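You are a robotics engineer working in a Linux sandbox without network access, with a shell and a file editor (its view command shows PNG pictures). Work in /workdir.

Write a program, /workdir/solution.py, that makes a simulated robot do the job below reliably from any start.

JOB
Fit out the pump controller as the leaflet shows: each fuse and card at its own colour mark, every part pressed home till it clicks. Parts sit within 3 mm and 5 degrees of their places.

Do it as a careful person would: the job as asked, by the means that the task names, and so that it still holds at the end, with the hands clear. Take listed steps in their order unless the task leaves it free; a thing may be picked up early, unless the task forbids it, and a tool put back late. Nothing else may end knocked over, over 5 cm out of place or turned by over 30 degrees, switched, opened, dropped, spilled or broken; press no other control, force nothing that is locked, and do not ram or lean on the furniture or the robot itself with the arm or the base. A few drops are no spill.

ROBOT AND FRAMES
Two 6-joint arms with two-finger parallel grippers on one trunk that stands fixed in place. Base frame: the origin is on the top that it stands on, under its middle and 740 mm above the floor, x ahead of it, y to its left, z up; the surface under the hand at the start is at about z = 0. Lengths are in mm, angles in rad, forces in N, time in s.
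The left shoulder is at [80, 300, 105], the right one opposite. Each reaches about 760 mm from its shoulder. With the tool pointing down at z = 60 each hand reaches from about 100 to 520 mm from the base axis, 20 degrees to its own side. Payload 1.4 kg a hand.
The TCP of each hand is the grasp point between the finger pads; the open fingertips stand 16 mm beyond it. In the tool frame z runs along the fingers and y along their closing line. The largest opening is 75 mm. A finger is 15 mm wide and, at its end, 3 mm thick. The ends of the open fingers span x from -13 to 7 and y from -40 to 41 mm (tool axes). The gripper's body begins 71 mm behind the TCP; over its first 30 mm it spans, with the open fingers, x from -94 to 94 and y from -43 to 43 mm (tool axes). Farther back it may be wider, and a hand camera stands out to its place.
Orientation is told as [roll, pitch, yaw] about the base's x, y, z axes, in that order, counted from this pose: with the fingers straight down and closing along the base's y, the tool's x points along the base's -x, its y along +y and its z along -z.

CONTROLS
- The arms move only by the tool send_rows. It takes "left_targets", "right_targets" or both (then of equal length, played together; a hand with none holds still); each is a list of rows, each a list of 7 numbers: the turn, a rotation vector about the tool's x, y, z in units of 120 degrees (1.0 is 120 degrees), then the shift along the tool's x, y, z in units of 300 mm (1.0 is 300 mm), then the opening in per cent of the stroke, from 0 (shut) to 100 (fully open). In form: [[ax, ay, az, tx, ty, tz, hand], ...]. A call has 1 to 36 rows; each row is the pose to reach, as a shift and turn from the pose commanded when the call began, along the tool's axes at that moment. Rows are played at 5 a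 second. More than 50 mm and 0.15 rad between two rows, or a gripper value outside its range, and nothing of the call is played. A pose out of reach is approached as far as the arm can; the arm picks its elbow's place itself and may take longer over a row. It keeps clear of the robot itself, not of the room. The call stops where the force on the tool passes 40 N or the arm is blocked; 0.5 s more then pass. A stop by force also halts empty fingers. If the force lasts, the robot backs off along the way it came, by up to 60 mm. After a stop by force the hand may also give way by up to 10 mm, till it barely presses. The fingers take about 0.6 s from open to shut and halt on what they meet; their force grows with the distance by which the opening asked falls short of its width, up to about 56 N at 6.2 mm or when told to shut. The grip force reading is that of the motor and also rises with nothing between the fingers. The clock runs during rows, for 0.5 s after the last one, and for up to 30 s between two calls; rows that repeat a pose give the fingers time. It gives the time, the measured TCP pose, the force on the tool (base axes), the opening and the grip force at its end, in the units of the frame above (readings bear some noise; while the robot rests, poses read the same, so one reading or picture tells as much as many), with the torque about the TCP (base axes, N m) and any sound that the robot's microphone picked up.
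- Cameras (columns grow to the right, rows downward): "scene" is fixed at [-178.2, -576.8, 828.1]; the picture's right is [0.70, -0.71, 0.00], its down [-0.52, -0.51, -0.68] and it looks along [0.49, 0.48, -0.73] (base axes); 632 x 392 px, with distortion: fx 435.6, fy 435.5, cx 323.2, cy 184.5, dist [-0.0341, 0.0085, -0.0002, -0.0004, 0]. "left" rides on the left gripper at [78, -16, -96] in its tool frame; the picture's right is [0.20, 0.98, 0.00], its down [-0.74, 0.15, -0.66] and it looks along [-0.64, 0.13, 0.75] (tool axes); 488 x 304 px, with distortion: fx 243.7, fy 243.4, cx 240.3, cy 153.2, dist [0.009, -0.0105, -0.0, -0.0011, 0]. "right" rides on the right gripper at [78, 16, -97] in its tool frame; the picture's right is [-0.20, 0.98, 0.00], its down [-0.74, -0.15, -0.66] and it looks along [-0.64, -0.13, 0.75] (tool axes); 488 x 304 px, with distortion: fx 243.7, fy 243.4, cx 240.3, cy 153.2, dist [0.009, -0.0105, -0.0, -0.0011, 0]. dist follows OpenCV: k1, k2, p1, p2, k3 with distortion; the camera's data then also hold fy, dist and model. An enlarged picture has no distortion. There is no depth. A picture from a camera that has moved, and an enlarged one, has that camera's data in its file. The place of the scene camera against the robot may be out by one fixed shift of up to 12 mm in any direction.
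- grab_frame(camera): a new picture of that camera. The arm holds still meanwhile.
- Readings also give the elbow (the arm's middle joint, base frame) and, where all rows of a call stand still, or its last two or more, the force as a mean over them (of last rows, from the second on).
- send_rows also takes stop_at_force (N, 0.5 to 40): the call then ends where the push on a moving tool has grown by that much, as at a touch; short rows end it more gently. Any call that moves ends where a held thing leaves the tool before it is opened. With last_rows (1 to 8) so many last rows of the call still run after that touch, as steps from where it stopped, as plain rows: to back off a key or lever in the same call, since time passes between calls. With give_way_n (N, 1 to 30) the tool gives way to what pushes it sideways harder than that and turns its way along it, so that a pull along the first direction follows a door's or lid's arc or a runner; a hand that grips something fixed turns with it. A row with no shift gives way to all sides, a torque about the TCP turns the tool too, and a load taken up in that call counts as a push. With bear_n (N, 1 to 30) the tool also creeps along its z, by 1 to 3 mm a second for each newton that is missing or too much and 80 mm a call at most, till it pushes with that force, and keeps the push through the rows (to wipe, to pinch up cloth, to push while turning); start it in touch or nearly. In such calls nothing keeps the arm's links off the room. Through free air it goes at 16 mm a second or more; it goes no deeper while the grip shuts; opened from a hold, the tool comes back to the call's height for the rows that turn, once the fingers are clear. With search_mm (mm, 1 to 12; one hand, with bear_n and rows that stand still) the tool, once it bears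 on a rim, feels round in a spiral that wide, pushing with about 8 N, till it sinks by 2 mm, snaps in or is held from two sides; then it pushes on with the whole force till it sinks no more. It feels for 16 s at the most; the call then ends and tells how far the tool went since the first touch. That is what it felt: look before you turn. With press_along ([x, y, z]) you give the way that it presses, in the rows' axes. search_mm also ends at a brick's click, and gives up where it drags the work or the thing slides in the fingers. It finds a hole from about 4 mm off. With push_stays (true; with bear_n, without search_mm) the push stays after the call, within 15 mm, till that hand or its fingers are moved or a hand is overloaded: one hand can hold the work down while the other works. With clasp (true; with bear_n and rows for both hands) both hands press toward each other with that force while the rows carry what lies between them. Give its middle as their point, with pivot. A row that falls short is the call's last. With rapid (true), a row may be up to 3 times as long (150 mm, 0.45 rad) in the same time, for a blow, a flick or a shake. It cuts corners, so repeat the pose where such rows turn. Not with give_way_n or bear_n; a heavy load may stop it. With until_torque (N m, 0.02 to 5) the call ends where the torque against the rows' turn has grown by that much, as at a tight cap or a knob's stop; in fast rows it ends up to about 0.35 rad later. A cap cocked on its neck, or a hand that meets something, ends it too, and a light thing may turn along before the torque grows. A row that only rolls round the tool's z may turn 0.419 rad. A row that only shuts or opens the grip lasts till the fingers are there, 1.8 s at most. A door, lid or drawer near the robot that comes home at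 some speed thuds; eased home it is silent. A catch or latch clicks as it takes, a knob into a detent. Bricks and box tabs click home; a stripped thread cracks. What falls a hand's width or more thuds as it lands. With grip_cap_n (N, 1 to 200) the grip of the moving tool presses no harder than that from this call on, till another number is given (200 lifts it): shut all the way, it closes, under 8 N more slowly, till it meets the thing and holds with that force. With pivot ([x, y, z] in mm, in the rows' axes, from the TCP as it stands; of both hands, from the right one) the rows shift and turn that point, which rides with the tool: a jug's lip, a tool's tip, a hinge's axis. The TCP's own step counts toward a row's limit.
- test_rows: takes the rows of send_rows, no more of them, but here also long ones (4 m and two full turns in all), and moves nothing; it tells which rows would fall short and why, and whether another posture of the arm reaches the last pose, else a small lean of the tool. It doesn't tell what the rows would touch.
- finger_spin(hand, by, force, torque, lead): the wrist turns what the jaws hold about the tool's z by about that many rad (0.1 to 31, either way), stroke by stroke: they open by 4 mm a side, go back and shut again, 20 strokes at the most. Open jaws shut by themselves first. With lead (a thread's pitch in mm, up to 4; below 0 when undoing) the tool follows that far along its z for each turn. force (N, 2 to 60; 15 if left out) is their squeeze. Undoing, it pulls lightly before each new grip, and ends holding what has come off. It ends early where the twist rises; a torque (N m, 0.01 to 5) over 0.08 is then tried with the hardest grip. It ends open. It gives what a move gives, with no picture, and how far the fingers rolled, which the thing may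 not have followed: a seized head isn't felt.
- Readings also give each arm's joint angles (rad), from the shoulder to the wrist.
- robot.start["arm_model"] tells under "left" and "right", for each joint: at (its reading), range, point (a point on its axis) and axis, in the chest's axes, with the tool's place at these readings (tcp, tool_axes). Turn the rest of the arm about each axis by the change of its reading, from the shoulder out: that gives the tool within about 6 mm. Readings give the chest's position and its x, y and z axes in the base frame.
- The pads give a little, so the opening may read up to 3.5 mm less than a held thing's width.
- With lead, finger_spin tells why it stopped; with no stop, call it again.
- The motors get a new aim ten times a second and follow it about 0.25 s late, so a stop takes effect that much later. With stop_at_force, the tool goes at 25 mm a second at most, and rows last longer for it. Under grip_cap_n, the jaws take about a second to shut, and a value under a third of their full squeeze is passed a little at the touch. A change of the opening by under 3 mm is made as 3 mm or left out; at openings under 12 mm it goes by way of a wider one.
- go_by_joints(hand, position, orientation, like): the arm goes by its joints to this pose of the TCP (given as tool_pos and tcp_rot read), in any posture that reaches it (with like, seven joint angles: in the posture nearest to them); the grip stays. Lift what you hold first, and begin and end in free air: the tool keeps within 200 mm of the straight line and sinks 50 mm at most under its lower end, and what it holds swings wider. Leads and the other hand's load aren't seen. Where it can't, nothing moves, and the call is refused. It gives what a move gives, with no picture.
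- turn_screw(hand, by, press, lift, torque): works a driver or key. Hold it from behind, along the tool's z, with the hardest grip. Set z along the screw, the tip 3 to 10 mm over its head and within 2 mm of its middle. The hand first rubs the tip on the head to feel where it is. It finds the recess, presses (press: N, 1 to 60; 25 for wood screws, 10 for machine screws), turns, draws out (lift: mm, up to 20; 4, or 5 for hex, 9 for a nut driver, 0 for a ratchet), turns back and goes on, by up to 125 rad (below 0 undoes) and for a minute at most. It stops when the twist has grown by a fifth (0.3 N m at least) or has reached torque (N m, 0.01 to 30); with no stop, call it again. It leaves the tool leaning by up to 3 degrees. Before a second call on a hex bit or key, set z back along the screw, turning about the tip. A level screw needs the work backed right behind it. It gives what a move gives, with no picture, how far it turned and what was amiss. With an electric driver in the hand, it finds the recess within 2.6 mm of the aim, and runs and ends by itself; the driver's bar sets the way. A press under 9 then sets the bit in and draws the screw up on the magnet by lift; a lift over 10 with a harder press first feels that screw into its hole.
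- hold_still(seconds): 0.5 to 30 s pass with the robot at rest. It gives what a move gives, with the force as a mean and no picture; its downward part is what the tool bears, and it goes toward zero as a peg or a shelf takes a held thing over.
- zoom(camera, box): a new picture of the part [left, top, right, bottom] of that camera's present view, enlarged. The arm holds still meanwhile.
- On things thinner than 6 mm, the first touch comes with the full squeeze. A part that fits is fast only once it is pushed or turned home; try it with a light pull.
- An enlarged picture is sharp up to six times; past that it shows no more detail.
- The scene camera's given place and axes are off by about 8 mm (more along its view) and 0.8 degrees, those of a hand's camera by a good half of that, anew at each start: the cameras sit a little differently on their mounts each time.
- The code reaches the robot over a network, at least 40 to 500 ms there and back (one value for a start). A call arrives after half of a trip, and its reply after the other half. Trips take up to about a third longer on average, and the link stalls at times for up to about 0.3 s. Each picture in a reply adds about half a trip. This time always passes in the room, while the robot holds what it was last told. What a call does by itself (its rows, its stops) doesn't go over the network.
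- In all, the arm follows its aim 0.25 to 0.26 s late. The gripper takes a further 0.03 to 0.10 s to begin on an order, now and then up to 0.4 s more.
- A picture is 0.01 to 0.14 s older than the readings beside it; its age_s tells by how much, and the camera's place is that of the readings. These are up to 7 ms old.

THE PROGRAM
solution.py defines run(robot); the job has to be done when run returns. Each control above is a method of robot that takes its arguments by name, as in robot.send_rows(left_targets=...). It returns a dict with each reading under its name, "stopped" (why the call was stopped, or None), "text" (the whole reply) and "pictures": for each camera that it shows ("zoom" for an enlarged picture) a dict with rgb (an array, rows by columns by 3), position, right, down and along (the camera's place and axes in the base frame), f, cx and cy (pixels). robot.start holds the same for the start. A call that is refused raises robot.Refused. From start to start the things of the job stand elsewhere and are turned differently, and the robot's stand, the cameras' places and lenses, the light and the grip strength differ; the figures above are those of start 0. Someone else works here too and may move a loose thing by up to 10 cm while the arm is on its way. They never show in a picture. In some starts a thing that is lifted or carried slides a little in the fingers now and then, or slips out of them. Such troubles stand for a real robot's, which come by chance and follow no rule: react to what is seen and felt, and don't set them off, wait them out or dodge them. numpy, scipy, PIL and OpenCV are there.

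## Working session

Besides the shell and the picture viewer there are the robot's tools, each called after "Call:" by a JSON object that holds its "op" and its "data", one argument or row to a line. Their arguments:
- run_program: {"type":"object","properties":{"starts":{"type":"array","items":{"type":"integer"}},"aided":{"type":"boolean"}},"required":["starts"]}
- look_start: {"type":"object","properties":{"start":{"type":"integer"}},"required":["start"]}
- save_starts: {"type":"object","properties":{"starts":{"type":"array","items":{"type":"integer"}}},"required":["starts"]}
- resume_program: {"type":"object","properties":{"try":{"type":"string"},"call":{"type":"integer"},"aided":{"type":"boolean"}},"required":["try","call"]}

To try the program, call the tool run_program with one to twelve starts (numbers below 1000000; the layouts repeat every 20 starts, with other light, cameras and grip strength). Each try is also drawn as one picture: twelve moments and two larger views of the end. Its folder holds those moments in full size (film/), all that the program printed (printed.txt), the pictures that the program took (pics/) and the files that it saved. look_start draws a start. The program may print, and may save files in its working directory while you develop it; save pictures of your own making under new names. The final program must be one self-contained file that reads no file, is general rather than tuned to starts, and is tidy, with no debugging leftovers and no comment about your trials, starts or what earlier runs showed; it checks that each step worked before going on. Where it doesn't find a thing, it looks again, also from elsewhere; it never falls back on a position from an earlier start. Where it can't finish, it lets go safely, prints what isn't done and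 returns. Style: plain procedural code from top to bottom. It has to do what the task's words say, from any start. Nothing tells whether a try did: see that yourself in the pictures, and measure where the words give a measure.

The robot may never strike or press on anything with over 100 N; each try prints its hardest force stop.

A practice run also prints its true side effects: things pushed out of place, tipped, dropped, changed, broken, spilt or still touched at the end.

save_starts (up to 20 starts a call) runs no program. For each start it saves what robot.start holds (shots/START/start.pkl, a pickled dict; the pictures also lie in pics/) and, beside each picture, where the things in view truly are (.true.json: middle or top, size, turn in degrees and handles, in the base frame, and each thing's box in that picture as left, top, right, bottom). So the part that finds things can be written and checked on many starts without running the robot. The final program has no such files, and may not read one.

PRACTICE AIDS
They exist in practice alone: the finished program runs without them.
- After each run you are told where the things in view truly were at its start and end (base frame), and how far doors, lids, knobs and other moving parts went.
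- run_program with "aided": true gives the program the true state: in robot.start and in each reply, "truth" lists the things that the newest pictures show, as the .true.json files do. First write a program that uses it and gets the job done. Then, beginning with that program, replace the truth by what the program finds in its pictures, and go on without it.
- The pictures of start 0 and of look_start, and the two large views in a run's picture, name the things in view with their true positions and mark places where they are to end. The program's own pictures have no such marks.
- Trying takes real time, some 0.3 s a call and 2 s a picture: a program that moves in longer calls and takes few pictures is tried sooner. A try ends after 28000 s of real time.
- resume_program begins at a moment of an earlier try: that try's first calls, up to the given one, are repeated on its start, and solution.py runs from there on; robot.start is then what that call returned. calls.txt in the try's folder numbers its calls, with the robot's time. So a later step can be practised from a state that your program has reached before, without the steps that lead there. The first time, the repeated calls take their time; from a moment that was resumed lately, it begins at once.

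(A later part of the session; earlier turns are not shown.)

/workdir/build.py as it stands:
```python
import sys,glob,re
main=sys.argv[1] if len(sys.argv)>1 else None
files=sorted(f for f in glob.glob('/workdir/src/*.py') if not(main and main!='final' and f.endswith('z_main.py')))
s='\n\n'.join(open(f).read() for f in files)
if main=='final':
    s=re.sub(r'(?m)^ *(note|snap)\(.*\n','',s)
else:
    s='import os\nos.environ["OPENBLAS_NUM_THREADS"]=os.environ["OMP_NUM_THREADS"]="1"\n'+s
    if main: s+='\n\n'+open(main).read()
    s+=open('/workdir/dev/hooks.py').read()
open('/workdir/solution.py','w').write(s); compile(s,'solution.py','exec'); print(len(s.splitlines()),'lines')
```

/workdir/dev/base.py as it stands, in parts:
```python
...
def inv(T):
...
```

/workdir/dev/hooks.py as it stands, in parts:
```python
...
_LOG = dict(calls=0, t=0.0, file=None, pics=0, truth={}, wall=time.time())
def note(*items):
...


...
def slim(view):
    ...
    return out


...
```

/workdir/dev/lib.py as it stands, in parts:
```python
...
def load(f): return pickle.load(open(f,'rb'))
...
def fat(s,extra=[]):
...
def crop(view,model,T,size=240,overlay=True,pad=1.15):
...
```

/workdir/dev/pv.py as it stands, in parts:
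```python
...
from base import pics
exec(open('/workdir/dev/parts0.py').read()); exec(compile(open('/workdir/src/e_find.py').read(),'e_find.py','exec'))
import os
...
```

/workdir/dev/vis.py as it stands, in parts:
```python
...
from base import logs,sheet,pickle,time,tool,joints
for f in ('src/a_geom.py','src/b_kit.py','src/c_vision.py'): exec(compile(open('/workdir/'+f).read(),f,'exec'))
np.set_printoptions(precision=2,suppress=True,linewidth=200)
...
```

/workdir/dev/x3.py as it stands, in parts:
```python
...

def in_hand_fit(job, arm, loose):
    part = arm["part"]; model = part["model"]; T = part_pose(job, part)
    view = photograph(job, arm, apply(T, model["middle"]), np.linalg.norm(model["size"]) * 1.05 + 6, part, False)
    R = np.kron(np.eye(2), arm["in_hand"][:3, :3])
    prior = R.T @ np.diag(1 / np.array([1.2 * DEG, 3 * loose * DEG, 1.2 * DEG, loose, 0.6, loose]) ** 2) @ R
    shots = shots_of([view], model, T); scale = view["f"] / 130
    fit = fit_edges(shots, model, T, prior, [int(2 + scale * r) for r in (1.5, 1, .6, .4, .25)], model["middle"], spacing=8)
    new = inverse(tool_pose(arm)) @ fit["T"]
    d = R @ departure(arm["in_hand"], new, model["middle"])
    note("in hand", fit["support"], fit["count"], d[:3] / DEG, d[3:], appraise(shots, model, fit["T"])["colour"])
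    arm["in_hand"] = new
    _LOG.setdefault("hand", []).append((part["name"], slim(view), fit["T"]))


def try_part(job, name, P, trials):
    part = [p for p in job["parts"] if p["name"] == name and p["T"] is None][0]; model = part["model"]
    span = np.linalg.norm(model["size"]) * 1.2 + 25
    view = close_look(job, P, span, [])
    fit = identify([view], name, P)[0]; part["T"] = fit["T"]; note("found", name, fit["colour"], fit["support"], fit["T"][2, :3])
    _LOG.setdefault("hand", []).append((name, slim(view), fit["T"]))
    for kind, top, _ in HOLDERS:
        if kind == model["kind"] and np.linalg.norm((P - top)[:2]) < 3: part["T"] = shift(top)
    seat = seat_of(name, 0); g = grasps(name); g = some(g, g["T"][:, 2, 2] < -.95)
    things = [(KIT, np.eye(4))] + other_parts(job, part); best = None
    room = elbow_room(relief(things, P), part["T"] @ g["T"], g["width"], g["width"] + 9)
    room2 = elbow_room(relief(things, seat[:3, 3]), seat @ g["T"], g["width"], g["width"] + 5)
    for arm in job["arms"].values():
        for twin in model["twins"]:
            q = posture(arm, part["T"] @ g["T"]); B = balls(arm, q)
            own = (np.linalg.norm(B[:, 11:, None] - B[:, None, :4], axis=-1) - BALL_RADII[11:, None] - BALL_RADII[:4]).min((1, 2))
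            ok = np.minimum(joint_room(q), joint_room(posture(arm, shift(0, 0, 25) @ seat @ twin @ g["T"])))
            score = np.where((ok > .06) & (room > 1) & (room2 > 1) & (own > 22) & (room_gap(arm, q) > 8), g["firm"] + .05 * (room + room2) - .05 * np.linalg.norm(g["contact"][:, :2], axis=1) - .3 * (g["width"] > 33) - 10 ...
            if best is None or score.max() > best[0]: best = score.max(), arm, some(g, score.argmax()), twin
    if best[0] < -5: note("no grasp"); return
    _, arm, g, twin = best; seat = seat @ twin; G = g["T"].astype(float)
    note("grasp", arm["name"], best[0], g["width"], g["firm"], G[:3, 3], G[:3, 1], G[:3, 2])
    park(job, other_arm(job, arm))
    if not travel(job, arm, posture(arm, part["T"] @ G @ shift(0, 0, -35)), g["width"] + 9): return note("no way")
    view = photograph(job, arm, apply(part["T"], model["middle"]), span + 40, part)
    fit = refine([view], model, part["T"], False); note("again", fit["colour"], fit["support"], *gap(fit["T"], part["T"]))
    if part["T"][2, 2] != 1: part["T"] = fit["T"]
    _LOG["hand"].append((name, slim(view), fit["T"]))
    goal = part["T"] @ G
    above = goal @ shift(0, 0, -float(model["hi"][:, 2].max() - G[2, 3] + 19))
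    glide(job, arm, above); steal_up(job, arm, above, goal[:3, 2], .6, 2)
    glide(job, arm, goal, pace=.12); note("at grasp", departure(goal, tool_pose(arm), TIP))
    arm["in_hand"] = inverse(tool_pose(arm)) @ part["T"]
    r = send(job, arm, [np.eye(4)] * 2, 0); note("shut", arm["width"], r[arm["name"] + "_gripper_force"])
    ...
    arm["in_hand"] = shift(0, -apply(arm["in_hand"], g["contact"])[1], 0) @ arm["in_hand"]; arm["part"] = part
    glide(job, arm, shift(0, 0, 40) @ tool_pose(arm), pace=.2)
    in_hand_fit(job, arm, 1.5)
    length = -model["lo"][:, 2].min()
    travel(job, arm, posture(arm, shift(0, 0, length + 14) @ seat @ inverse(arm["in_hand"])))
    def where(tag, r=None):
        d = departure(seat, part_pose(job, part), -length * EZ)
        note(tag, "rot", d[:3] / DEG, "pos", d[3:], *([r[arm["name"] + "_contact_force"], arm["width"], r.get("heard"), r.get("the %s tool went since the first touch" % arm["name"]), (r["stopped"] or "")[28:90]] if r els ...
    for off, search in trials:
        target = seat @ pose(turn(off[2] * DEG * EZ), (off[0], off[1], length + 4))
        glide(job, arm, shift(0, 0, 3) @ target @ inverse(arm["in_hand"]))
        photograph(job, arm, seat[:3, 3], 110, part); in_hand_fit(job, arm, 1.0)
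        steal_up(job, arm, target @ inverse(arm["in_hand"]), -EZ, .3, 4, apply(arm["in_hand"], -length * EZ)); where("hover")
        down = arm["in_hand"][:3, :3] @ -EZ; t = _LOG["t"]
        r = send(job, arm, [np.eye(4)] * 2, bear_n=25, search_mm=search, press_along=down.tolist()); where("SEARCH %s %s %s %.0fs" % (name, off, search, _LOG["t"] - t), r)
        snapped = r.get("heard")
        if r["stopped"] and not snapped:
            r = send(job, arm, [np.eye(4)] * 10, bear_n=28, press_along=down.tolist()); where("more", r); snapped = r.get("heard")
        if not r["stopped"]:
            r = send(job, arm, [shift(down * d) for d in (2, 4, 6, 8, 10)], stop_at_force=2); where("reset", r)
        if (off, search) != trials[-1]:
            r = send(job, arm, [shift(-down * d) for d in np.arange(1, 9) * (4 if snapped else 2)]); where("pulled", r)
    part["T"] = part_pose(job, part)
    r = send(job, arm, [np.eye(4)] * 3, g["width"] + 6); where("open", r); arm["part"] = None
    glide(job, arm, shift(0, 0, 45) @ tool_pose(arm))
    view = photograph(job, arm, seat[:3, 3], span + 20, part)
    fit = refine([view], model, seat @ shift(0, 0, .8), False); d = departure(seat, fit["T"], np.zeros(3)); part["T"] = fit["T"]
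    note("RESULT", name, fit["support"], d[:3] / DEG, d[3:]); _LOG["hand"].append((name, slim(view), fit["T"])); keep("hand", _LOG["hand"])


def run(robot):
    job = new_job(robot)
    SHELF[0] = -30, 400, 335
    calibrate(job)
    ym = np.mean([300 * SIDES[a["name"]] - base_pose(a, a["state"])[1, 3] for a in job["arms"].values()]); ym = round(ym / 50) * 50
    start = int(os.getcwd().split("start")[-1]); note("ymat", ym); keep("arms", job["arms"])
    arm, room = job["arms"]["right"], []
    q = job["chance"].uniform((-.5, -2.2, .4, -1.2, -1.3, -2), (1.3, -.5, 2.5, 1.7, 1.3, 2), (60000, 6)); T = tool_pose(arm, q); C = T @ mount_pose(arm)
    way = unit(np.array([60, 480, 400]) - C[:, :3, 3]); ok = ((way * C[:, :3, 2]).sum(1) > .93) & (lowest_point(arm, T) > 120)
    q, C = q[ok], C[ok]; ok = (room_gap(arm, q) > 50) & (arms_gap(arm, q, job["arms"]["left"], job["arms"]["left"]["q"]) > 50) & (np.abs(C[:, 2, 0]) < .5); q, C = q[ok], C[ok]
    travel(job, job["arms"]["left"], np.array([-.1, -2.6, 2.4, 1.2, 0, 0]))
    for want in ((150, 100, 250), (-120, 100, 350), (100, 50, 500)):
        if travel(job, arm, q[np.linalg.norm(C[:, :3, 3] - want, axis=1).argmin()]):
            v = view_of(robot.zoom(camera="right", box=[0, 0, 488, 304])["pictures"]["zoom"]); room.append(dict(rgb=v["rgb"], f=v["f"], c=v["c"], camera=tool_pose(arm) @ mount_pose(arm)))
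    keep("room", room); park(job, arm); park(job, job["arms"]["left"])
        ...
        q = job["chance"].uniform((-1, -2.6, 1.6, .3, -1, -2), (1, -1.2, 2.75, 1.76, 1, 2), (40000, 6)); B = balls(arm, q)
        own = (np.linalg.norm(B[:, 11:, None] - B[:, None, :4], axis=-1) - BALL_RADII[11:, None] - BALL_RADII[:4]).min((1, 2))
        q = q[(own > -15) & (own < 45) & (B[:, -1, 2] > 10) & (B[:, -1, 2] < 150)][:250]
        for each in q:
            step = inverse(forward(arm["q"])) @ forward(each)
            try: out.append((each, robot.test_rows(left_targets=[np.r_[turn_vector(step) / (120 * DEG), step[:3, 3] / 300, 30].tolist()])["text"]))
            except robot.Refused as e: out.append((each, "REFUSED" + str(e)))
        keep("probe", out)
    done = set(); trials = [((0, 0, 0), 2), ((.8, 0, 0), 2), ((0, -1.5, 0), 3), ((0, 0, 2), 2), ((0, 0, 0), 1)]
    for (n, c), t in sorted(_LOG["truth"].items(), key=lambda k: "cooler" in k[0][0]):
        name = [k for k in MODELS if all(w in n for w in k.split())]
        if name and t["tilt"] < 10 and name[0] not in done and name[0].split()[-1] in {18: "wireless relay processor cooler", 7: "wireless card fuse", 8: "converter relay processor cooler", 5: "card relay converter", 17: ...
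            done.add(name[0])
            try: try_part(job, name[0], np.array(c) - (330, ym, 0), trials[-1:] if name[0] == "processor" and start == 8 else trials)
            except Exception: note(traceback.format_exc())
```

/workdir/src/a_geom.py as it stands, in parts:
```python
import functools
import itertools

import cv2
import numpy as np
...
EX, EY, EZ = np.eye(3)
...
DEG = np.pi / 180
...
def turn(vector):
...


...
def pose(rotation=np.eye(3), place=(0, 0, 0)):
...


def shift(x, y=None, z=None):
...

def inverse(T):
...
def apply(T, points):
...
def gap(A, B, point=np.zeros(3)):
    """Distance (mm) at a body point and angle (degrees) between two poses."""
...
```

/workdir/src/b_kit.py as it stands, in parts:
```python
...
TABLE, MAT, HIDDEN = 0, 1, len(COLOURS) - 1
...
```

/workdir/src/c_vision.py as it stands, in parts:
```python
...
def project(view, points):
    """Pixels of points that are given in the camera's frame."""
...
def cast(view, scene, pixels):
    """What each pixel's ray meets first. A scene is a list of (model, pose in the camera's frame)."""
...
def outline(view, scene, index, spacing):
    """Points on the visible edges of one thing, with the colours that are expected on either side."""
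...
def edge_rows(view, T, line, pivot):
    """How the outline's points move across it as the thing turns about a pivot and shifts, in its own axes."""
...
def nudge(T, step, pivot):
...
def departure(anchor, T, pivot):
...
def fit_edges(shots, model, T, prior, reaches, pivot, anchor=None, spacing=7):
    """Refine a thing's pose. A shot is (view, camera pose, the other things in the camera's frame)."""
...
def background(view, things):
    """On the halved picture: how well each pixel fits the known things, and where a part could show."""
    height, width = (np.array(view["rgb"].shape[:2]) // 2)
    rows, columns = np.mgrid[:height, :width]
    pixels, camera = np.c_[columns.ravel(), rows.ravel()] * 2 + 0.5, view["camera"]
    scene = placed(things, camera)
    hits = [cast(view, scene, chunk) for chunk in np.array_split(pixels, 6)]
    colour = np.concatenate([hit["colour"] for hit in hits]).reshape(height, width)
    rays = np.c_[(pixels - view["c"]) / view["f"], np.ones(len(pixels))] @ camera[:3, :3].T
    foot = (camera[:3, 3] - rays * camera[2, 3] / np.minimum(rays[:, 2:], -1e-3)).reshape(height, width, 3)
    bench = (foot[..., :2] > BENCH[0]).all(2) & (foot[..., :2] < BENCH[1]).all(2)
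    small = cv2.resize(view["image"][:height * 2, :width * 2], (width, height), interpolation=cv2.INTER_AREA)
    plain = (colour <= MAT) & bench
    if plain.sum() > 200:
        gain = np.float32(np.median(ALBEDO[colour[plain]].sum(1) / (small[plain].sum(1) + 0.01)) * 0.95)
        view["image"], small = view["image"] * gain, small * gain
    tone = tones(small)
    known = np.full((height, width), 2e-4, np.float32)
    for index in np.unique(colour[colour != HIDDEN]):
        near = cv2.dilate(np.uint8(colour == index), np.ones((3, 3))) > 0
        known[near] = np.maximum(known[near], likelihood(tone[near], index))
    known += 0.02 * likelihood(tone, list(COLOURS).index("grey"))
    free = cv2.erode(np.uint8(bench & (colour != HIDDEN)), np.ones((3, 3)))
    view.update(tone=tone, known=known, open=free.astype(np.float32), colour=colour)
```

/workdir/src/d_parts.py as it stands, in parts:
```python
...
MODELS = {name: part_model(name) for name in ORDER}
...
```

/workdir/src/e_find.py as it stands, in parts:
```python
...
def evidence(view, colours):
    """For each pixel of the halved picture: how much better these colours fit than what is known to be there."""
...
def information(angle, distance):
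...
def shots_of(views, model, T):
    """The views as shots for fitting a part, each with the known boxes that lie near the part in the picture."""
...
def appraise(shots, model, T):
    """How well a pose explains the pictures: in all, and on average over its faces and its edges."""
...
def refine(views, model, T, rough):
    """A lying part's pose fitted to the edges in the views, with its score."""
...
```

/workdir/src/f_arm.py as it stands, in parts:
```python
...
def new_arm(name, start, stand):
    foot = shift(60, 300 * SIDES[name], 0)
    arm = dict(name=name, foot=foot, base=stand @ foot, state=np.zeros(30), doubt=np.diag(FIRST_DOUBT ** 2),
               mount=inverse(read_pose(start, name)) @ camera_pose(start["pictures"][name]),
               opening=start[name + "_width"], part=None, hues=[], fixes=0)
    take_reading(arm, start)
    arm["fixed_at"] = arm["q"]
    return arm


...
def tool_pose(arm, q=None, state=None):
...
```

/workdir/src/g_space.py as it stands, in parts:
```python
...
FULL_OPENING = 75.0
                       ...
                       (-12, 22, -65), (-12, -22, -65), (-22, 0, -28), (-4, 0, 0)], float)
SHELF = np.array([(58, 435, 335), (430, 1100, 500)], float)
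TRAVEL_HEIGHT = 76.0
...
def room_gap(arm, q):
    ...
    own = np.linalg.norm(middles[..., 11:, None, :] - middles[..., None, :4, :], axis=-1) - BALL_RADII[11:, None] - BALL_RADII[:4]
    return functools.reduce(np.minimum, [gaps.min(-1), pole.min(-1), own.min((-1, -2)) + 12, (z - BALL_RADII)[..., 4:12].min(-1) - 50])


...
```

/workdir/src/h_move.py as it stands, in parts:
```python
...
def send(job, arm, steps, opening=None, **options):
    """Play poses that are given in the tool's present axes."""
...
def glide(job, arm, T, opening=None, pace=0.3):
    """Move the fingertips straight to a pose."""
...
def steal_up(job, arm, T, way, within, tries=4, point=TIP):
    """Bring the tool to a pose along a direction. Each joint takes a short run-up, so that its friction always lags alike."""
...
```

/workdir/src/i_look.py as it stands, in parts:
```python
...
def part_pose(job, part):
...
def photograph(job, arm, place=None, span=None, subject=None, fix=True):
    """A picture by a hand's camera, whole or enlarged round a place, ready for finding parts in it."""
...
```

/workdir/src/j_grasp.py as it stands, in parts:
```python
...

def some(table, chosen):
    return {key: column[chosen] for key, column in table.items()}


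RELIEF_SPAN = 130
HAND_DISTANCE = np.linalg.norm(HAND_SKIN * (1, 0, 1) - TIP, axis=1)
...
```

View /workdir/v/a.png

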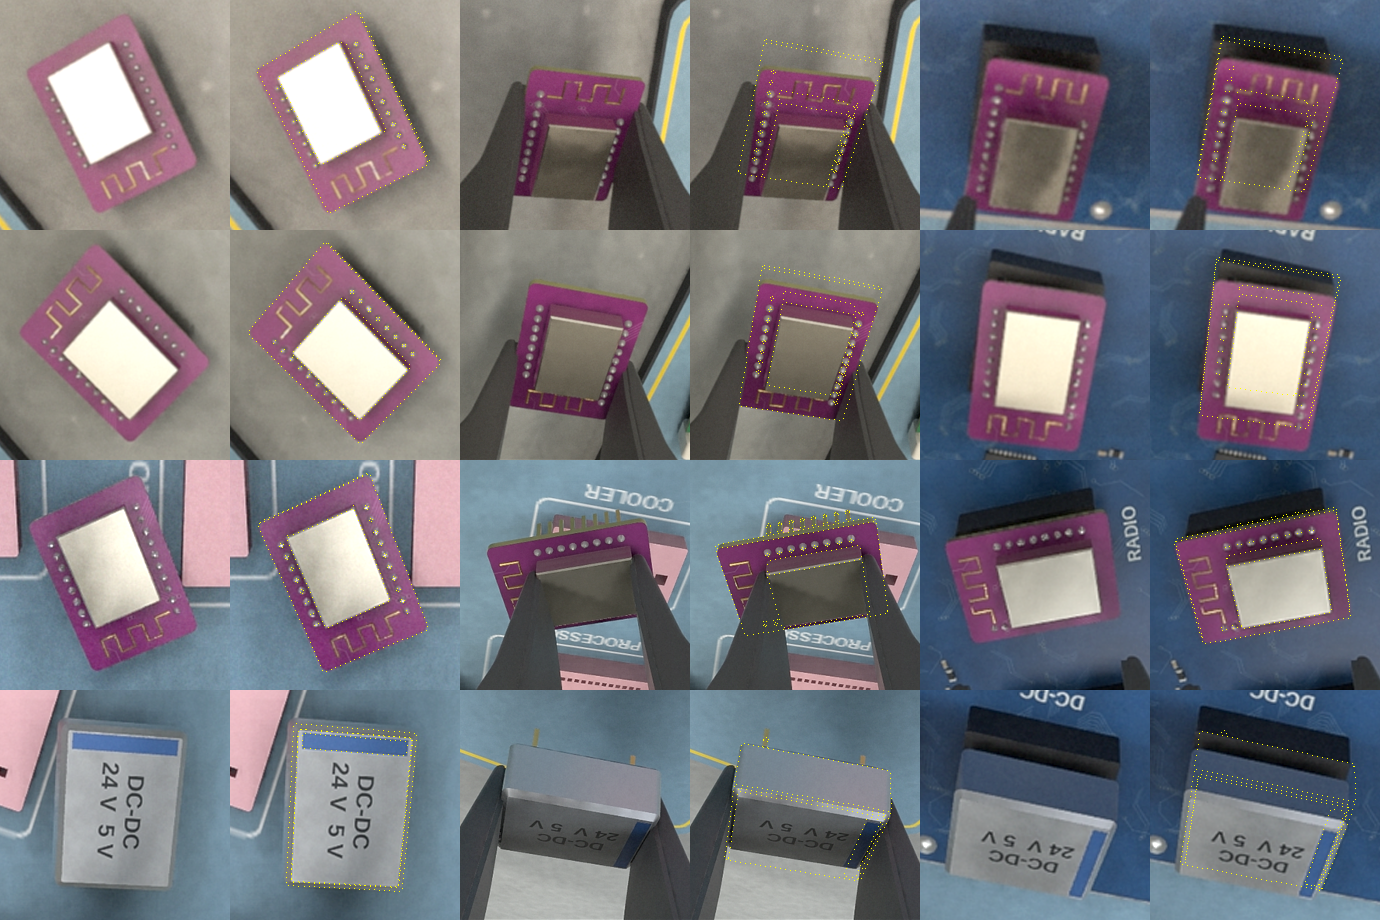

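```bash
cd /workdir && python - <<'E'
import re
p='src/f_arm.py'; s=open(p).read()
s=s.replace('opening=start[name + "_width"]','opening=FULL_OPENING'); open(p,'w').write(s)
p='src/g_space.py'; s=open(p).read()
s=s.replace('(58, 435, 335), (430, 1100, 500)','(10, 425, 335), (430, 1100, 520)').replace('own.min((-1, -2)) + 12,','own.min((-1, -2)) - 12,'); open(p,'w').write(s)
p='src/c_vision.py'; s=open(p).read()
s=s.replace('''    free = cv2.erode(np.uint8(bench & (colour != HIDDEN)), np.ones((3, 3)))
    view.update(tone=tone, known=known, open=free.astype(np.float32), colour=colour)''','''    known[~bench] += 0.03
    free = cv2.erode(np.uint8(colour != HIDDEN), np.ones((3, 3)))
    view.update(tone=tone, known=known, open=free.astype(np.float32))'''); open(p,'w').write(s)
p='src/e_find.py'; s=open(p).read()
s+='''

def edge_maps(view, blur):
    """For six directions: how clearly an edge runs across that direction within so many pixels."""
    image = cv2.GaussianBlur(np.sqrt(view["image"] + 0.02), (0, 0), 0.5 + blur / 5)
    gx, gy = cv2.Sobel(image, -1, 1, 0) / 8, cv2.Sobel(image, -1, 0, 1) / 8
    along, skew, total = (gx * gx - gy * gy).sum(2), (2 * gx * gy).sum(2), (gx * gx + gy * gy).sum(2)
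    total += (0.03 / (1 + blur / 5)) ** 2
    maps = [np.maximum(along * math.cos(k * np.pi / 3) + skew * math.sin(k * np.pi / 3), 0) / total for k in range(6)]
    return np.array([cv2.GaussianBlur(cv2.dilate(layer, np.ones((int(blur / 2) * 2 + 1,) * 2)), (0, 0), blur / 2) for layer in maps])


def scan(shot, model, T, doubt, count):
    """Try many poses within the doubt round T; the few that lay the part's outline and colours best on the picture."""
    view, camera, others = shot
    local, middle, chance = inverse(camera) @ T, model["middle"], np.random.default_rng(0)
    scale = view["f"] / np.linalg.norm(apply(local, middle))
    line = outline(view, [(model, local)] + others, 0, 2 + scale / 2)
    pixels = project(view, apply(local, middle + chance.uniform(-0.5, 0.5, (150, 3)) * model["size"]))
    hit = cast(view, [(model, local)] + others, pixels)
    own = hit["thing"] == 0
    if len(line["points"]) < 5 or not own.any():
        return [T]
    faces = apply(inverse(local), (np.c_[(pixels - view["c"]) / view["f"], np.ones(len(pixels))] * hit["depth"][:, None])[own])
    line = some(line, chance.permutation(len(line["points"]))[:160])
    way = np.round(np.arctan2(line["across"][:, 1], line["across"][:, 0]) * 6 / np.pi).astype(int) % 6
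    colours, layer = np.unique(hit["colour"][own], return_inverse=True)
    votes, points = evidence(view, colours), np.float32(np.r_[line["points"], faces] - middle)
    root, best, n = np.linalg.cholesky(doubt), np.zeros((1, 6)), len(way)
    for tries, scatter, blur in ((3500, 1.2, 1.0), (1500, 0.35, 0.6), (1200, 0.15, 0.3)):
        maps = edge_maps(view, 1 + blur * scale)
        draws = np.r_[best, best[chance.integers(len(best), size=tries)] + chance.normal(0, scatter, (tries, 6))]
        steps = draws @ root.T
        turns = local[:3, :3] @ Rotation.from_rotvec(steps[:, :3]).as_matrix()
        seen = points @ np.float32(turns).transpose(0, 2, 1) + np.float32(apply(local, middle + steps[:, 3:]))[:, None]
        u, v = np.moveaxis(np.clip(project(view, seen) + 0.5, 0, np.array(votes.shape[1::-1]) * 2 - 1).astype(int), -1, 0)
        edges = (maps[way, v[:, :n], u[:, :n]] - 0.3) * view["open"][v[:, :n] // 2, u[:, :n] // 2]
        score = edges.mean(1) + 0.1 * votes[v[:, n:] // 2, u[:, n:] // 2, layer].mean(1) - 0.003 * (draws ** 2).sum(1)
        best = draws[np.argsort(-score)[:40]]
    found = []
    for draw in best:
        if len(found) < count and all(np.linalg.norm(draw - other) > 0.6 for other in found):
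            found.append(draw)
    return [nudge(T, root @ draw, middle) for draw in found]


def track(view, model, T, doubt):
    """A part's pose in a picture, given its last known pose and the doubt in that (a covariance in the part's axes)."""
    shots, prior, fits = shots_of([view], model, T), np.linalg.inv(doubt), []
    scale = view["f"] / np.linalg.norm(apply(inverse(view["camera"]) @ T, model["middle"]))
    for guess in scan(shots[0], model, T, doubt, 2) + [T]:
        fit = fit_edges(shots, model, guess, prior * 6, [int(2 + scale * reach) for reach in (0.7, 0.5, 0.35, 0.2)], model["middle"], T, 3 + scale)
        fits.append(dict(fit, doubt=np.linalg.inv(prior + fit["info"] / 12), **appraise(shots, model, fit["T"])))
    return max(fits, key=lambda fit: fit["score"])
'''
open(p,'w').write(s)
p='src/j_grasp.py'; s=open(p).read()
a='''def some(table, chosen):
    return {key: column[chosen] for key, column in table.items()}


'''
s=s.replace(a,''); open(p,'w').write(s)
p='src/a_geom.py'; s=open(p).read()
s=s.replace('import itertools\n','import itertools\nimport math\n')+'\n\n'+a.rstrip()+'\n'; open(p,'w').write(s)
E
cd dev; cat > t.py <<'E'
from lib import *
import time
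rng=np.random.default_rng(0); ims=[]
for s,nm in ((18,'wireless'),(7,'wireless'),(4,'wireless'),(8,'converter'),(18,'cooler'),(18,'relay'),(7,'yellow fuse'),(7,'red card'),(18,'processor')):
    H=[h for h in load(f'../runs/012_start{s}/hand.pk') if h[0]==nm]; m=MODELS[nm]
    for j in (1,2,-1):
        name,v,T=H[j]; v=fat(v)
        if j==2:
            R=np.kron(np.eye(2),(inverse(v['robot'][2][1] if gap(v['robot'][2][1],T)[0]<60 else [t for _,t in v['robot'] if gap(t,T)[0]<60][0])@T)[:3,:3]); D=R.T@np.diag(np.array([2*DEG,8*DEG,2*DEG,3,.7,3])**2)@R
        else: D=np.diag(np.array([4*DEG]*3+[3]*3)**2)
        t=time.time(); f=track(v,m,T,D); t=time.time()-t
        errs=[]
        for k in range(5):
            g=track(v,m,nudge(f['T'],np.linalg.cholesky(D)@rng.normal(size=6),m['middle']),D); errs.append('%.1f/%.1f'%gap(g['T'],f['T'],m['middle']))
        print(s,nm,j,'%.2fs col %.2f sup %.2f moved %.1f/%.1f'%(t,f['colour'],f['support'],*gap(f['T'],T,m['middle'])),*errs)
        ims.append(crop(v,m,f['T'],230))
ims+= [ims[0]*0]*3
cv2.imwrite('../v/a.png',np.vstack([np.hstack(ims[i:i+6]) for i in range(0,30,6)])[...,::-1])
E
python t.py
```

```text
18 wireless 1 0.21s col 1.47 sup 0.45 moved 2.9/3.2 0.1/1.4 1.9/5.8 1.2/9.3 1.4/3.7 1.2/4.1
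18 wireless 2 0.21s col 1.34 sup 0.42 moved 3.8/2.1 0.7/2.1 3.2/4.0 1.9/3.8 2.5/5.1 1.4/2.6
18 wireless -1 0.20s col 1.86 sup 0.38 moved 3.6/1.0 1.3/6.5 1.6/9.1 0.5/4.9 2.9/8.5 6.0/5.0
7 wireless 1 0.19s col 1.22 sup 0.49 moved 1.9/1.0 3.3/3.9 3.1/1.9 1.9/1.2 0.6/8.2 0.4/2.9
7 wireless 2 0.22s col 1.22 sup 0.60 moved 2.1/7.8 0.2/0.6 1.9/3.5 0.2/0.7 1.0/3.6 1.2/2.0
7 wireless -1 0.19s col 2.10 sup 0.64 moved 4.3/3.4 1.1/2.6 0.9/1.9 1.3/3.0 1.1/3.5 0.5/2.9
4 wireless 1 0.18s col 2.09 sup 0.55 moved 0.1/0.1 1.0/1.7 0.2/2.9 0.3/2.0 2.3/1.6 1.6/1.4
4 wireless 2 0.20s col 1.90 sup 0.59 moved 0.0/0.1 0.2/2.1 5.4/4.2 0.6/0.4 0.6/1.3 0.3/3.0
4 wireless -1 0.19s col 2.18 sup 0.60 moved 0.0/0.0 1.3/3.4 1.2/8.3 0.4/2.2 0.6/5.8 0.1/0.9
8 converter 1 0.18s col 1.87 sup 0.47 moved 0.3/0.2 2.2/10.2 3.1/3.1 2.6/8.9 2.9/3.6 1.8/3.6
8 converter 2 0.20s col 0.71 sup 0.40 moved 1.7/12.8 8.1/4.0 0.2/0.4 0.8/2.7 1.7/2.2 0.7/1.6
8 converter -1 0.17s col 1.11 sup 0.47 moved 3.4/2.3 0.5/4.9 3.0/3.0 1.2/2.1 3.6/2.3 1.1/2.6
18 cooler 1 0.18s col 2.46 sup 0.42 moved 2.8/0.7 2.4/9.7 0.7/3.4 1.0/6.8 3.1/5.2 1.0/4.0
18 cooler 2 0.21s col 2.21 sup 0.52 moved 4.8/2.0 0.2/0.6 0.2/1.8 0.6/2.2 1.0/0.7 0.0/0.2
18 cooler -1 0.18s col 2.15 sup 0.51 moved 0.9/1.1 1.8/7.4 2.7/2.7 2.3/4.7 4.3/4.4 2.4/8.7
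18 relay 1 0.19s col 2.16 sup 0.47 moved 0.4/1.1 1.1/2.2 3.5/5.0 1.3/5.4 4.6/6.3 5.5/4.6
18 relay 2 0.19s col 2.60 sup 0.53 moved 0.1/0.0 0.2/0.8 0.2/0.9 8.1/2.5 0.2/1.2 0.2/0.1
18 relay -1 0.19s col 1.48 sup 0.39 moved 3.2/2.4 4.2/1.7 2.9/11.4 1.2/2.7 6.6/4.3 3.1/4.6
7 yellow fuse 1 0.13s col 1.85 sup 0.59 moved 0.1/0.0 4.3/4.8 2.6/1.7 5.4/4.4 4.2/4.6 3.0/5.6
7 yellow fuse 2 0.11s col 2.69 sup 0.55 moved 0.0/0.3 4.5/5.6 5.3/1.2 3.0/0.9 3.3/10.5 3.5/5.9
7 yellow fuse -1 0.13s col 2.44 sup 0.67 moved 0.0/0.1 1.8/8.4 0.7/4.2 1.2/3.8 1.9/9.1 3.0/5.5
7 red card 1 0.17s col 2.69 sup 0.44 moved 0.1/0.1 3.3/3.7 1.3/7.4 1.9/2.4 4.1/5.7 1.0/4.7
7 red card 2 0.17s col 1.98 sup 0.32 moved 0.1/0.2 3.5/6.6 2.1/3.6 0.8/3.4 2.3/3.2 3.4/2.8
7 red card -1 0.16s col 2.60 sup 0.50 moved 0.1/0.0 3.0/8.2 4.3/5.1 3.1/7.2 1.7/2.2 3.8/7.7
18 processor 1 0.21s col 2.53 sup 0.51 moved 3.2/1.6 0.6/1.3 0.2/1.1 0.7/1.0 6.4/6.0 0.2/1.0
18 processor 2 0.23s col 2.51 sup 0.51 moved 0.3/0.4 0.9/2.6 0.4/0.8 0.3/1.7 1.5/1.6 0.6/0.1
18 processor -1 0.21s col 1.67 sup 0.57 moved 0.3/0.1 1.8/4.3 0.9/0.3 0.4/0.9 0.1/1.9 0.3/0.6
```

View /workdir/v/a.png

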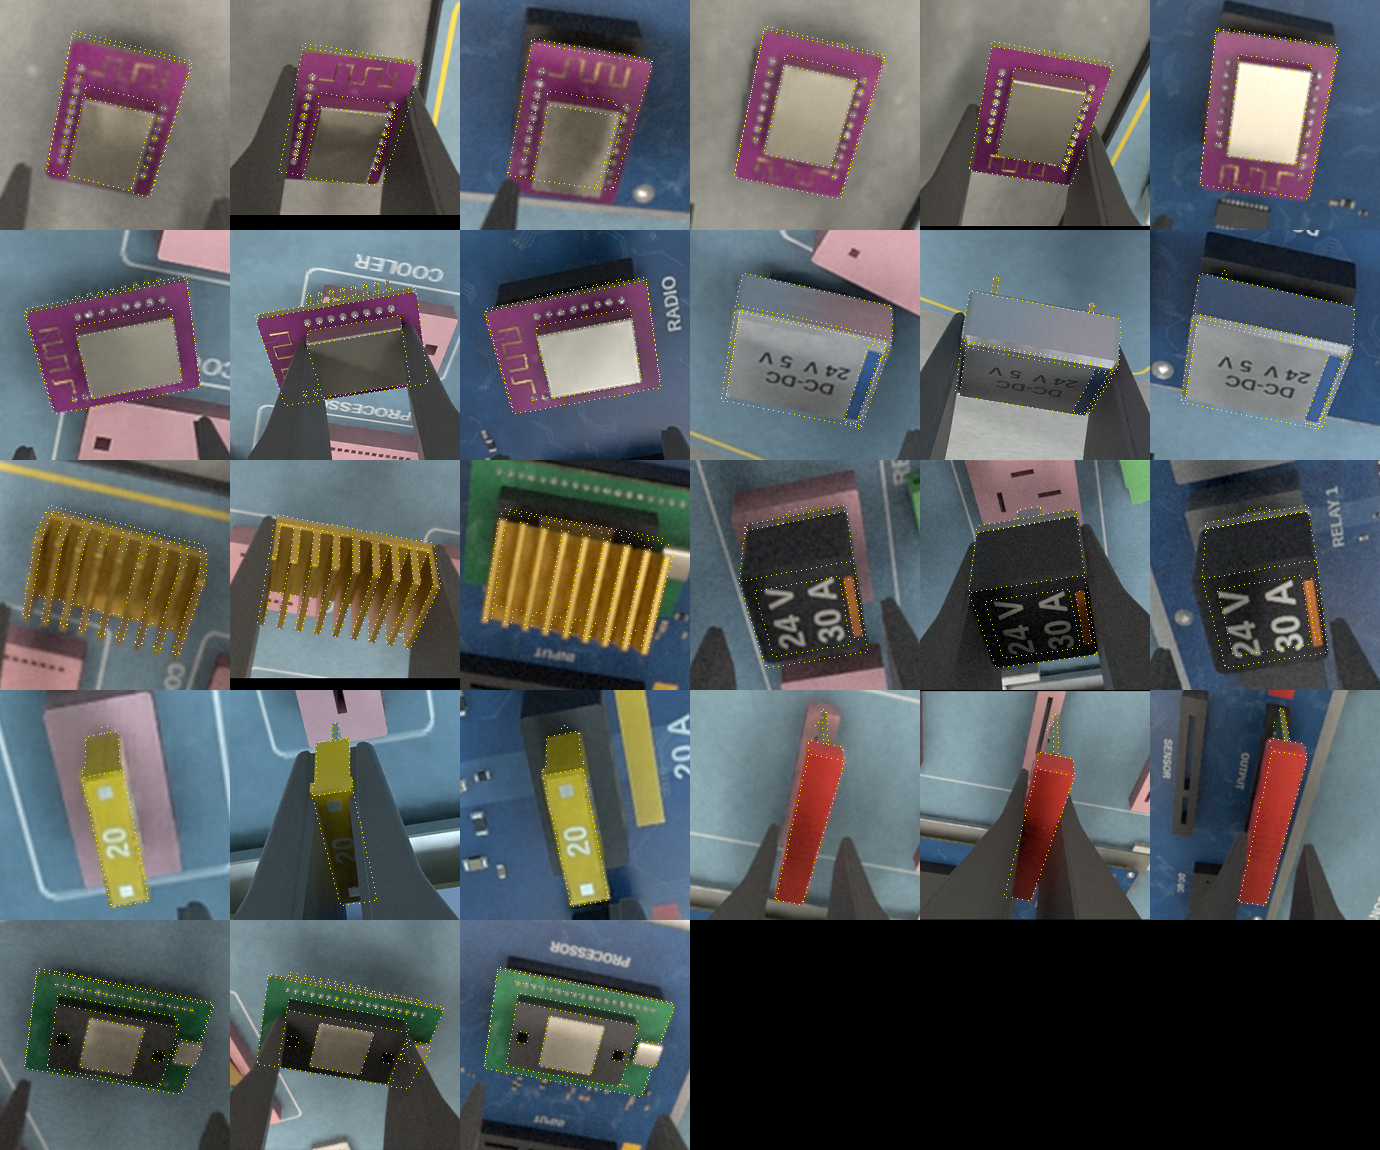

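```bash
cd /workdir && python - <<'E'
p='src/e_find.py'; s=open(p).read()
s=s[:s.index('def scan(')]+'''def scan(shot, model, anchor, doubt, count):
    """Try many poses within the doubt round a pose; the few that lay the part's outline and colours best on the picture."""
    view, camera, others = shot
    local, middle, chance = inverse(camera) @ anchor, model["middle"], np.random.default_rng(0)
    scale, prior = view["f"] / np.linalg.norm(apply(local, middle)), np.linalg.inv(doubt)
    colours = np.unique(model["colour"])
    votes, best = evidence(view, colours), np.zeros((1, 6))
    for tries, stride, blur in ((3000, 100, 1.1), (1500, 0.8, 0.7), (1500, 0.4, 0.45), (1000, 0.2, 0.3), (1000, 0.1, 0.2)):
        now = nudge(local, best[0], middle)
        line = outline(view, [(model, now)] + others, 0, 2 + scale / 2)
        line = some(line, chance.permutation(len(line["points"]))[:160])
        pixels = project(view, apply(now, middle + chance.uniform(-0.5, 0.5, (120, 3)) * model["size"]))
        hit = cast(view, [(model, now)] + others, pixels)
        own, n = hit["thing"] == 0, len(line["points"])
        if n < 5 or not own.any():
            break
        faces = apply(inverse(now), (np.c_[(pixels - view["c"]) / view["f"], np.ones(len(pixels))] * hit["depth"][:, None])[own])
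        way = np.round(np.arctan2(line["across"][:, 1], line["across"][:, 0]) * 6 / np.pi).astype(int) % 6
        rows = edge_rows(view, now, line, middle) / (stride * scale)
        root = np.linalg.cholesky(np.linalg.inv(prior * (0.7 if stride > 1 else 2) + rows.T @ rows / n * 3))
        steps = np.r_[best, best[chance.integers(len(best), size=tries)] + chance.normal(size=(tries, 6)) @ root.T]
        turns = np.float32(local[:3, :3] @ Rotation.from_rotvec(steps[:, :3]).as_matrix())
        seen = np.float32(np.r_[line["points"], faces] - middle) @ turns.transpose(0, 2, 1) + np.float32(apply(local, middle + steps[:, 3:]))[:, None]
        u, v = np.moveaxis(np.clip(project(view, seen) + 0.5, 0, np.array(votes.shape[1::-1]) * 2 - 1).astype(int), -1, 0)
        edges = (edge_maps(view, 1 + blur * scale)[way, v[:, :n], u[:, :n]] - 0.3) * view["open"][v[:, :n] // 2, u[:, :n] // 2]
        hues = votes[v[:, n:] // 2, u[:, n:] // 2, np.searchsorted(colours, hit["colour"][own])]
        score = edges.mean(1) + 0.1 * hues.mean(1) - 0.003 * (steps @ prior * steps).sum(1)
        best = steps[np.argsort(-score)[:40]]
    found = []
    for step in best:
        if len(found) < count and all((step - other) @ prior @ (step - other) > 0.25 for other in found):
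            found.append(step)
    return [nudge(anchor, step, middle) for step in found]


def track(view, model, T, doubt):
    """A part's pose in a picture, given its last known pose and the doubt in that (a covariance in the part's axes)."""
    shots, prior, fits = shots_of([view], model, T), np.linalg.inv(doubt), []
    scale = view["f"] / np.linalg.norm(apply(inverse(view["camera"]) @ T, model["middle"]))
    reaches = [int(2 + scale * reach) for reach in (0.6, 0.5, 0.4, 0.3, 0.2, 0.2)]
    for guess in scan(shots[0], model, T, doubt, 3) + [T]:
        fit = fit_edges(shots, model, guess, prior * 2, reaches, model["middle"], T, 2 + scale / 2)
        fits.append(dict(fit, doubt=np.linalg.inv(prior + fit["info"] / 20), **appraise(shots, model, fit["T"])))
    return max(fits, key=lambda fit: fit["score"])
'''
open(p,'w').write(s)
E
cd dev; python t.py
```

```text
18 wireless 1 0.28s col 1.55 sup 0.51 moved 4.0/5.3 0.3/0.9 1.0/2.1 1.4/1.9 0.1/1.5 0.6/1.6
18 wireless 2 0.31s col 1.54 sup 0.53 moved 4.7/5.5 0.1/1.2 0.1/1.0 0.9/2.4 0.2/2.2 2.1/2.6
18 wireless -1 0.27s col 1.97 sup 0.51 moved 6.7/10.1 0.4/1.4 0.7/4.6 0.6/2.0 1.1/5.0 0.9/2.0
7 wireless 1 0.28s col 1.23 sup 0.49 moved 2.1/1.0 1.5/1.3 0.9/0.4 0.6/0.3 0.5/1.5 0.3/0.7
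7 wireless 2 0.33s col 1.25 sup 0.60 moved 2.0/8.0 0.0/0.1 0.5/1.1 0.0/0.0 0.4/1.2 0.2/0.5
7 wireless -1 0.27s col 2.12 sup 0.69 moved 4.7/5.9 0.3/0.4 0.2/0.3 0.4/0.5 0.2/0.9 0.2/0.5
4 wireless 1 0.26s col 2.04 sup 0.56 moved 0.1/0.3 0.3/0.4 0.0/0.6 0.1/0.4 0.6/0.4 0.4/0.1
4 wireless 2 0.32s col 1.90 sup 0.59 moved 0.0/0.2 0.1/0.7 0.4/0.8 0.1/0.1 0.0/0.4 0.1/0.8
4 wireless -1 0.28s col 2.18 sup 0.60 moved 0.0/0.3 0.5/0.5 0.1/1.1 0.0/0.4 0.2/1.2 0.0/0.2
8 converter 1 0.26s col 1.85 sup 0.47 moved 0.5/0.4 0.6/5.5 0.4/1.9 0.3/3.4 1.1/4.6 1.0/1.9
8 converter 2 0.29s col 0.72 sup 0.40 moved 1.9/13.3 4.1/2.8 0.0/0.1 0.5/1.6 0.7/0.7 0.1/0.5
8 converter -1 0.26s col 1.11 sup 0.46 moved 3.5/2.4 0.1/0.3 0.6/0.2 0.2/0.4 1.0/0.9 0.2/0.5
18 cooler 1 0.29s col 2.61 sup 0.45 moved 3.6/4.0 1.1/6.2 0.3/3.0 0.3/1.2 0.4/0.6 0.3/3.0
18 cooler 2 0.32s col 2.25 sup 0.53 moved 5.1/2.0 0.1/0.1 0.0/0.2 0.2/0.4 0.3/0.3 0.1/0.2
18 cooler -1 0.28s col 2.32 sup 0.74 moved 3.3/12.8 0.2/2.1 0.2/1.4 2.3/4.9 1.3/2.5 0.9/2.6
18 relay 1 0.26s col 2.14 sup 0.47 moved 0.6/1.6 0.7/4.1 0.8/3.0 1.3/7.7 1.2/2.9 2.2/2.2
18 relay 2 0.29s col 2.59 sup 0.53 moved 0.1/0.1 0.0/0.2 0.1/0.3 1.1/0.3 0.1/0.3 0.0/0.0
18 relay -1 0.27s col 1.52 sup 0.38 moved 4.3/2.7 4.0/3.0 5.7/2.6 0.3/1.6 8.7/3.2 0.4/1.2
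7 yellow fuse 1 0.18s col 1.87 sup 0.62 moved 0.3/0.3 3.5/1.2 2.0/0.8 3.6/1.3 3.8/2.4 2.4/1.7
7 yellow fuse 2 0.19s col 2.69 sup 0.55 moved 0.1/0.4 4.7/2.1 4.3/1.7 3.0/0.2 2.2/11.2 4.1/6.1
7 yellow fuse -1 0.20s col 2.44 sup 0.67 moved 0.2/0.6 3.3/7.2 0.1/1.0 2.2/2.0 0.5/3.4 4.0/5.2
7 red card 1 0.21s col 2.69 sup 0.44 moved 0.7/0.4 1.8/0.8 2.9/2.1 1.6/1.2 4.1/2.5 2.5/1.7
7 red card 2 0.25s col 2.02 sup 0.33 moved 0.2/0.8 4.7/5.6 1.1/1.3 0.5/1.1 3.0/3.4 4.2/3.1
7 red card -1 0.24s col 2.60 sup 0.50 moved 0.3/0.2 1.8/1.7 3.2/2.2 3.9/3.1 0.1/0.2 0.7/0.7
18 processor 1 0.31s col 2.53 sup 0.52 moved 3.3/2.3 0.2/0.3 0.1/0.3 0.2/0.2 0.8/0.7 0.1/0.2
18 processor 2 0.37s col 2.51 sup 0.51 moved 0.4/0.5 0.1/0.5 0.1/0.2 0.1/0.5 0.1/0.2 0.1/0.0
18 processor -1 0.29s col 1.66 sup 0.57 moved 0.4/0.1 0.3/0.6 0.2/0.1 0.1/0.2 0.1/0.4 0.1/0.1
```

```bash
cd /workdir && python - <<'E'
s=open('dev/x3.py').read()
a=s.index('def in_hand_fit'); b=s.index('def try_part')
s=s[:a]+'''def in_hand_fit(job, arm, loose):
    part = arm["part"]; model = part["model"]; T = part_pose(job, part)
    view = photograph(job, arm, apply(T, model["middle"]), np.linalg.norm(model["size"]) * 1.05 + 8, part, False)
    R = np.kron(np.eye(2), arm["in_hand"][:3, :3])
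    doubt = R.T @ np.diag(np.array([1.2 * DEG, 4 * loose * DEG, 1.2 * DEG, loose, 0.6, loose]) ** 2) @ R
    fit = track(view, model, T, doubt)
    new = inverse(tool_pose(arm)) @ fit["T"]
    d = R @ departure(arm["in_hand"], new, model["middle"])
    note("in hand", fit["support"], fit["count"], d[:3] / DEG, d[3:], fit["colour"], np.sqrt(np.diag(R @ fit["doubt"] @ R.T)) / ([DEG] * 3 + [1] * 3))
    arm["in_hand"] = new
    _LOG.setdefault("hand", []).append((part["name"], slim(view), fit["T"]))


'''+s[b:]
s=s.replace('''fit = refine([view], model, part["T"], False); note("again"''','''fit = track(view, model, part["T"], np.linalg.inv(information(2.5, 2.5))); note("again"''')
s=s.replace("(own > 22)","(own > 26)")
a=s.index('    for off, search in trials'); b=s.index('    part["T"] = part_pose(job, part)\n    r = send')
s=s[:a]+'''    rng = np.random.default_rng(_LOG["calls"])
    def spiral(R, twist):
        k = np.arange(1, 37); radius = R * np.minimum((k / 27) ** .8, (36 - k) / 9); angle = k * 2 * np.pi / 6.3
        P = part_pose(job, part); H = inverse(tool_pose(arm)) @ pose(place=P[:3, 3])
        return [H @ pose(turn(twist * DEG * r / R * np.sin(a * .62) * EZ), (r * np.cos(a), r * np.sin(a), 0)) @ inverse(H) for r, a in zip(radius, angle)]
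    for trial in range(12):
        off = rng.normal(0, (.8, .8, .3)); target = seat @ pose(turn(off[2] * DEG * EZ), (off[0], off[1], length + 4))
        if not trial % 4:
            glide(job, arm, shift(0, 0, 4) @ target @ inverse(arm["in_hand"]))
            photograph(job, arm, seat[:3, 3], 110, part); in_hand_fit(job, arm, 1.0)
        glide(job, arm, target @ inverse(arm["in_hand"]))
        steal_up(job, arm, target @ inverse(arm["in_hand"]), -EZ, 9, 1, apply(arm["in_hand"], -length * EZ)); where("hover")
        down = (tool_pose(arm)[:3, :3].T @ -EZ); along = dict(press_along=down.tolist())
        r = send(job, arm, [np.eye(4)] * 6, bear_n=3, **along); where("touch", r)
        kind = (trial + len(_LOG["hand"]) * 0 + start_number()) % 4
        if kind == 2: r = send(job, arm, [np.eye(4)] * 2, bear_n=10, search_mm=6, **along)
        else: r = send(job, arm, spiral(*{0: (4, 0), 1: (7, 1.5), 3: (4.5, 1.5)}[kind]), bear_n={0: 3, 1: 6, 3: 1}[kind], **along)
        where("WIGGLE %s %d" % (name, kind), r)
        r = send(job, arm, [np.eye(4)] * 5, bear_n=7 if trial < 11 else 25, **along); where("sunk", r)
        r = send(job, arm, [shift(down * d) for d in (2, 4, 6, 8, 10)], stop_at_force=2); where("reset", r)
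        for pull in range(3 * (trial < 11)):
            r = send(job, arm, [shift(-down * d) for d in np.arange(1, 6) * 3.4])
            if departure(seat, part_pose(job, part), -length * EZ)[5] > length + 4: break
            where("stuck", r)
'''+s[b:]
s=s.replace('''fit = refine([view], model, seat @ shift(0, 0, .8), False)''','''fit = track(view, model, seat @ shift(0, 0, 2), np.linalg.inv(information(4, 3)))''')
a=s.index('    arm, room = job["arms"]["right"], []'); b=s.index('    done = set()')
s=s[:a]+s[b:]
s=s.replace('    SHELF[0] = -30, 400, 335\n','')
s=s.replace('''{18: "wireless relay processor cooler", 7: "wireless card fuse", 8: "converter relay processor cooler", 5: "card relay converter", 17: "fuse wireless", 2: "", 4: "wireless converter", 11: ""}[start]''','''{18: "wireless relay", 7: "card fuse", 8: "converter relay", 5: "relay converter", 17: "fuse", 4: "wireless processor", 38: "processor cooler", 27: "wireless plug processor"}[start] and len(done) < 2''')
s=s.replace('trials[-1:] if name[0] == "processor" and start == 8 else trials','None')
s='def start_number():\n    return int(os.getcwd().split("start")[-1])\n\n\n'+s
open('dev/x4.py','w').write(s)
E
python build.py dev/x4.py
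```

```text
1685 lines
```

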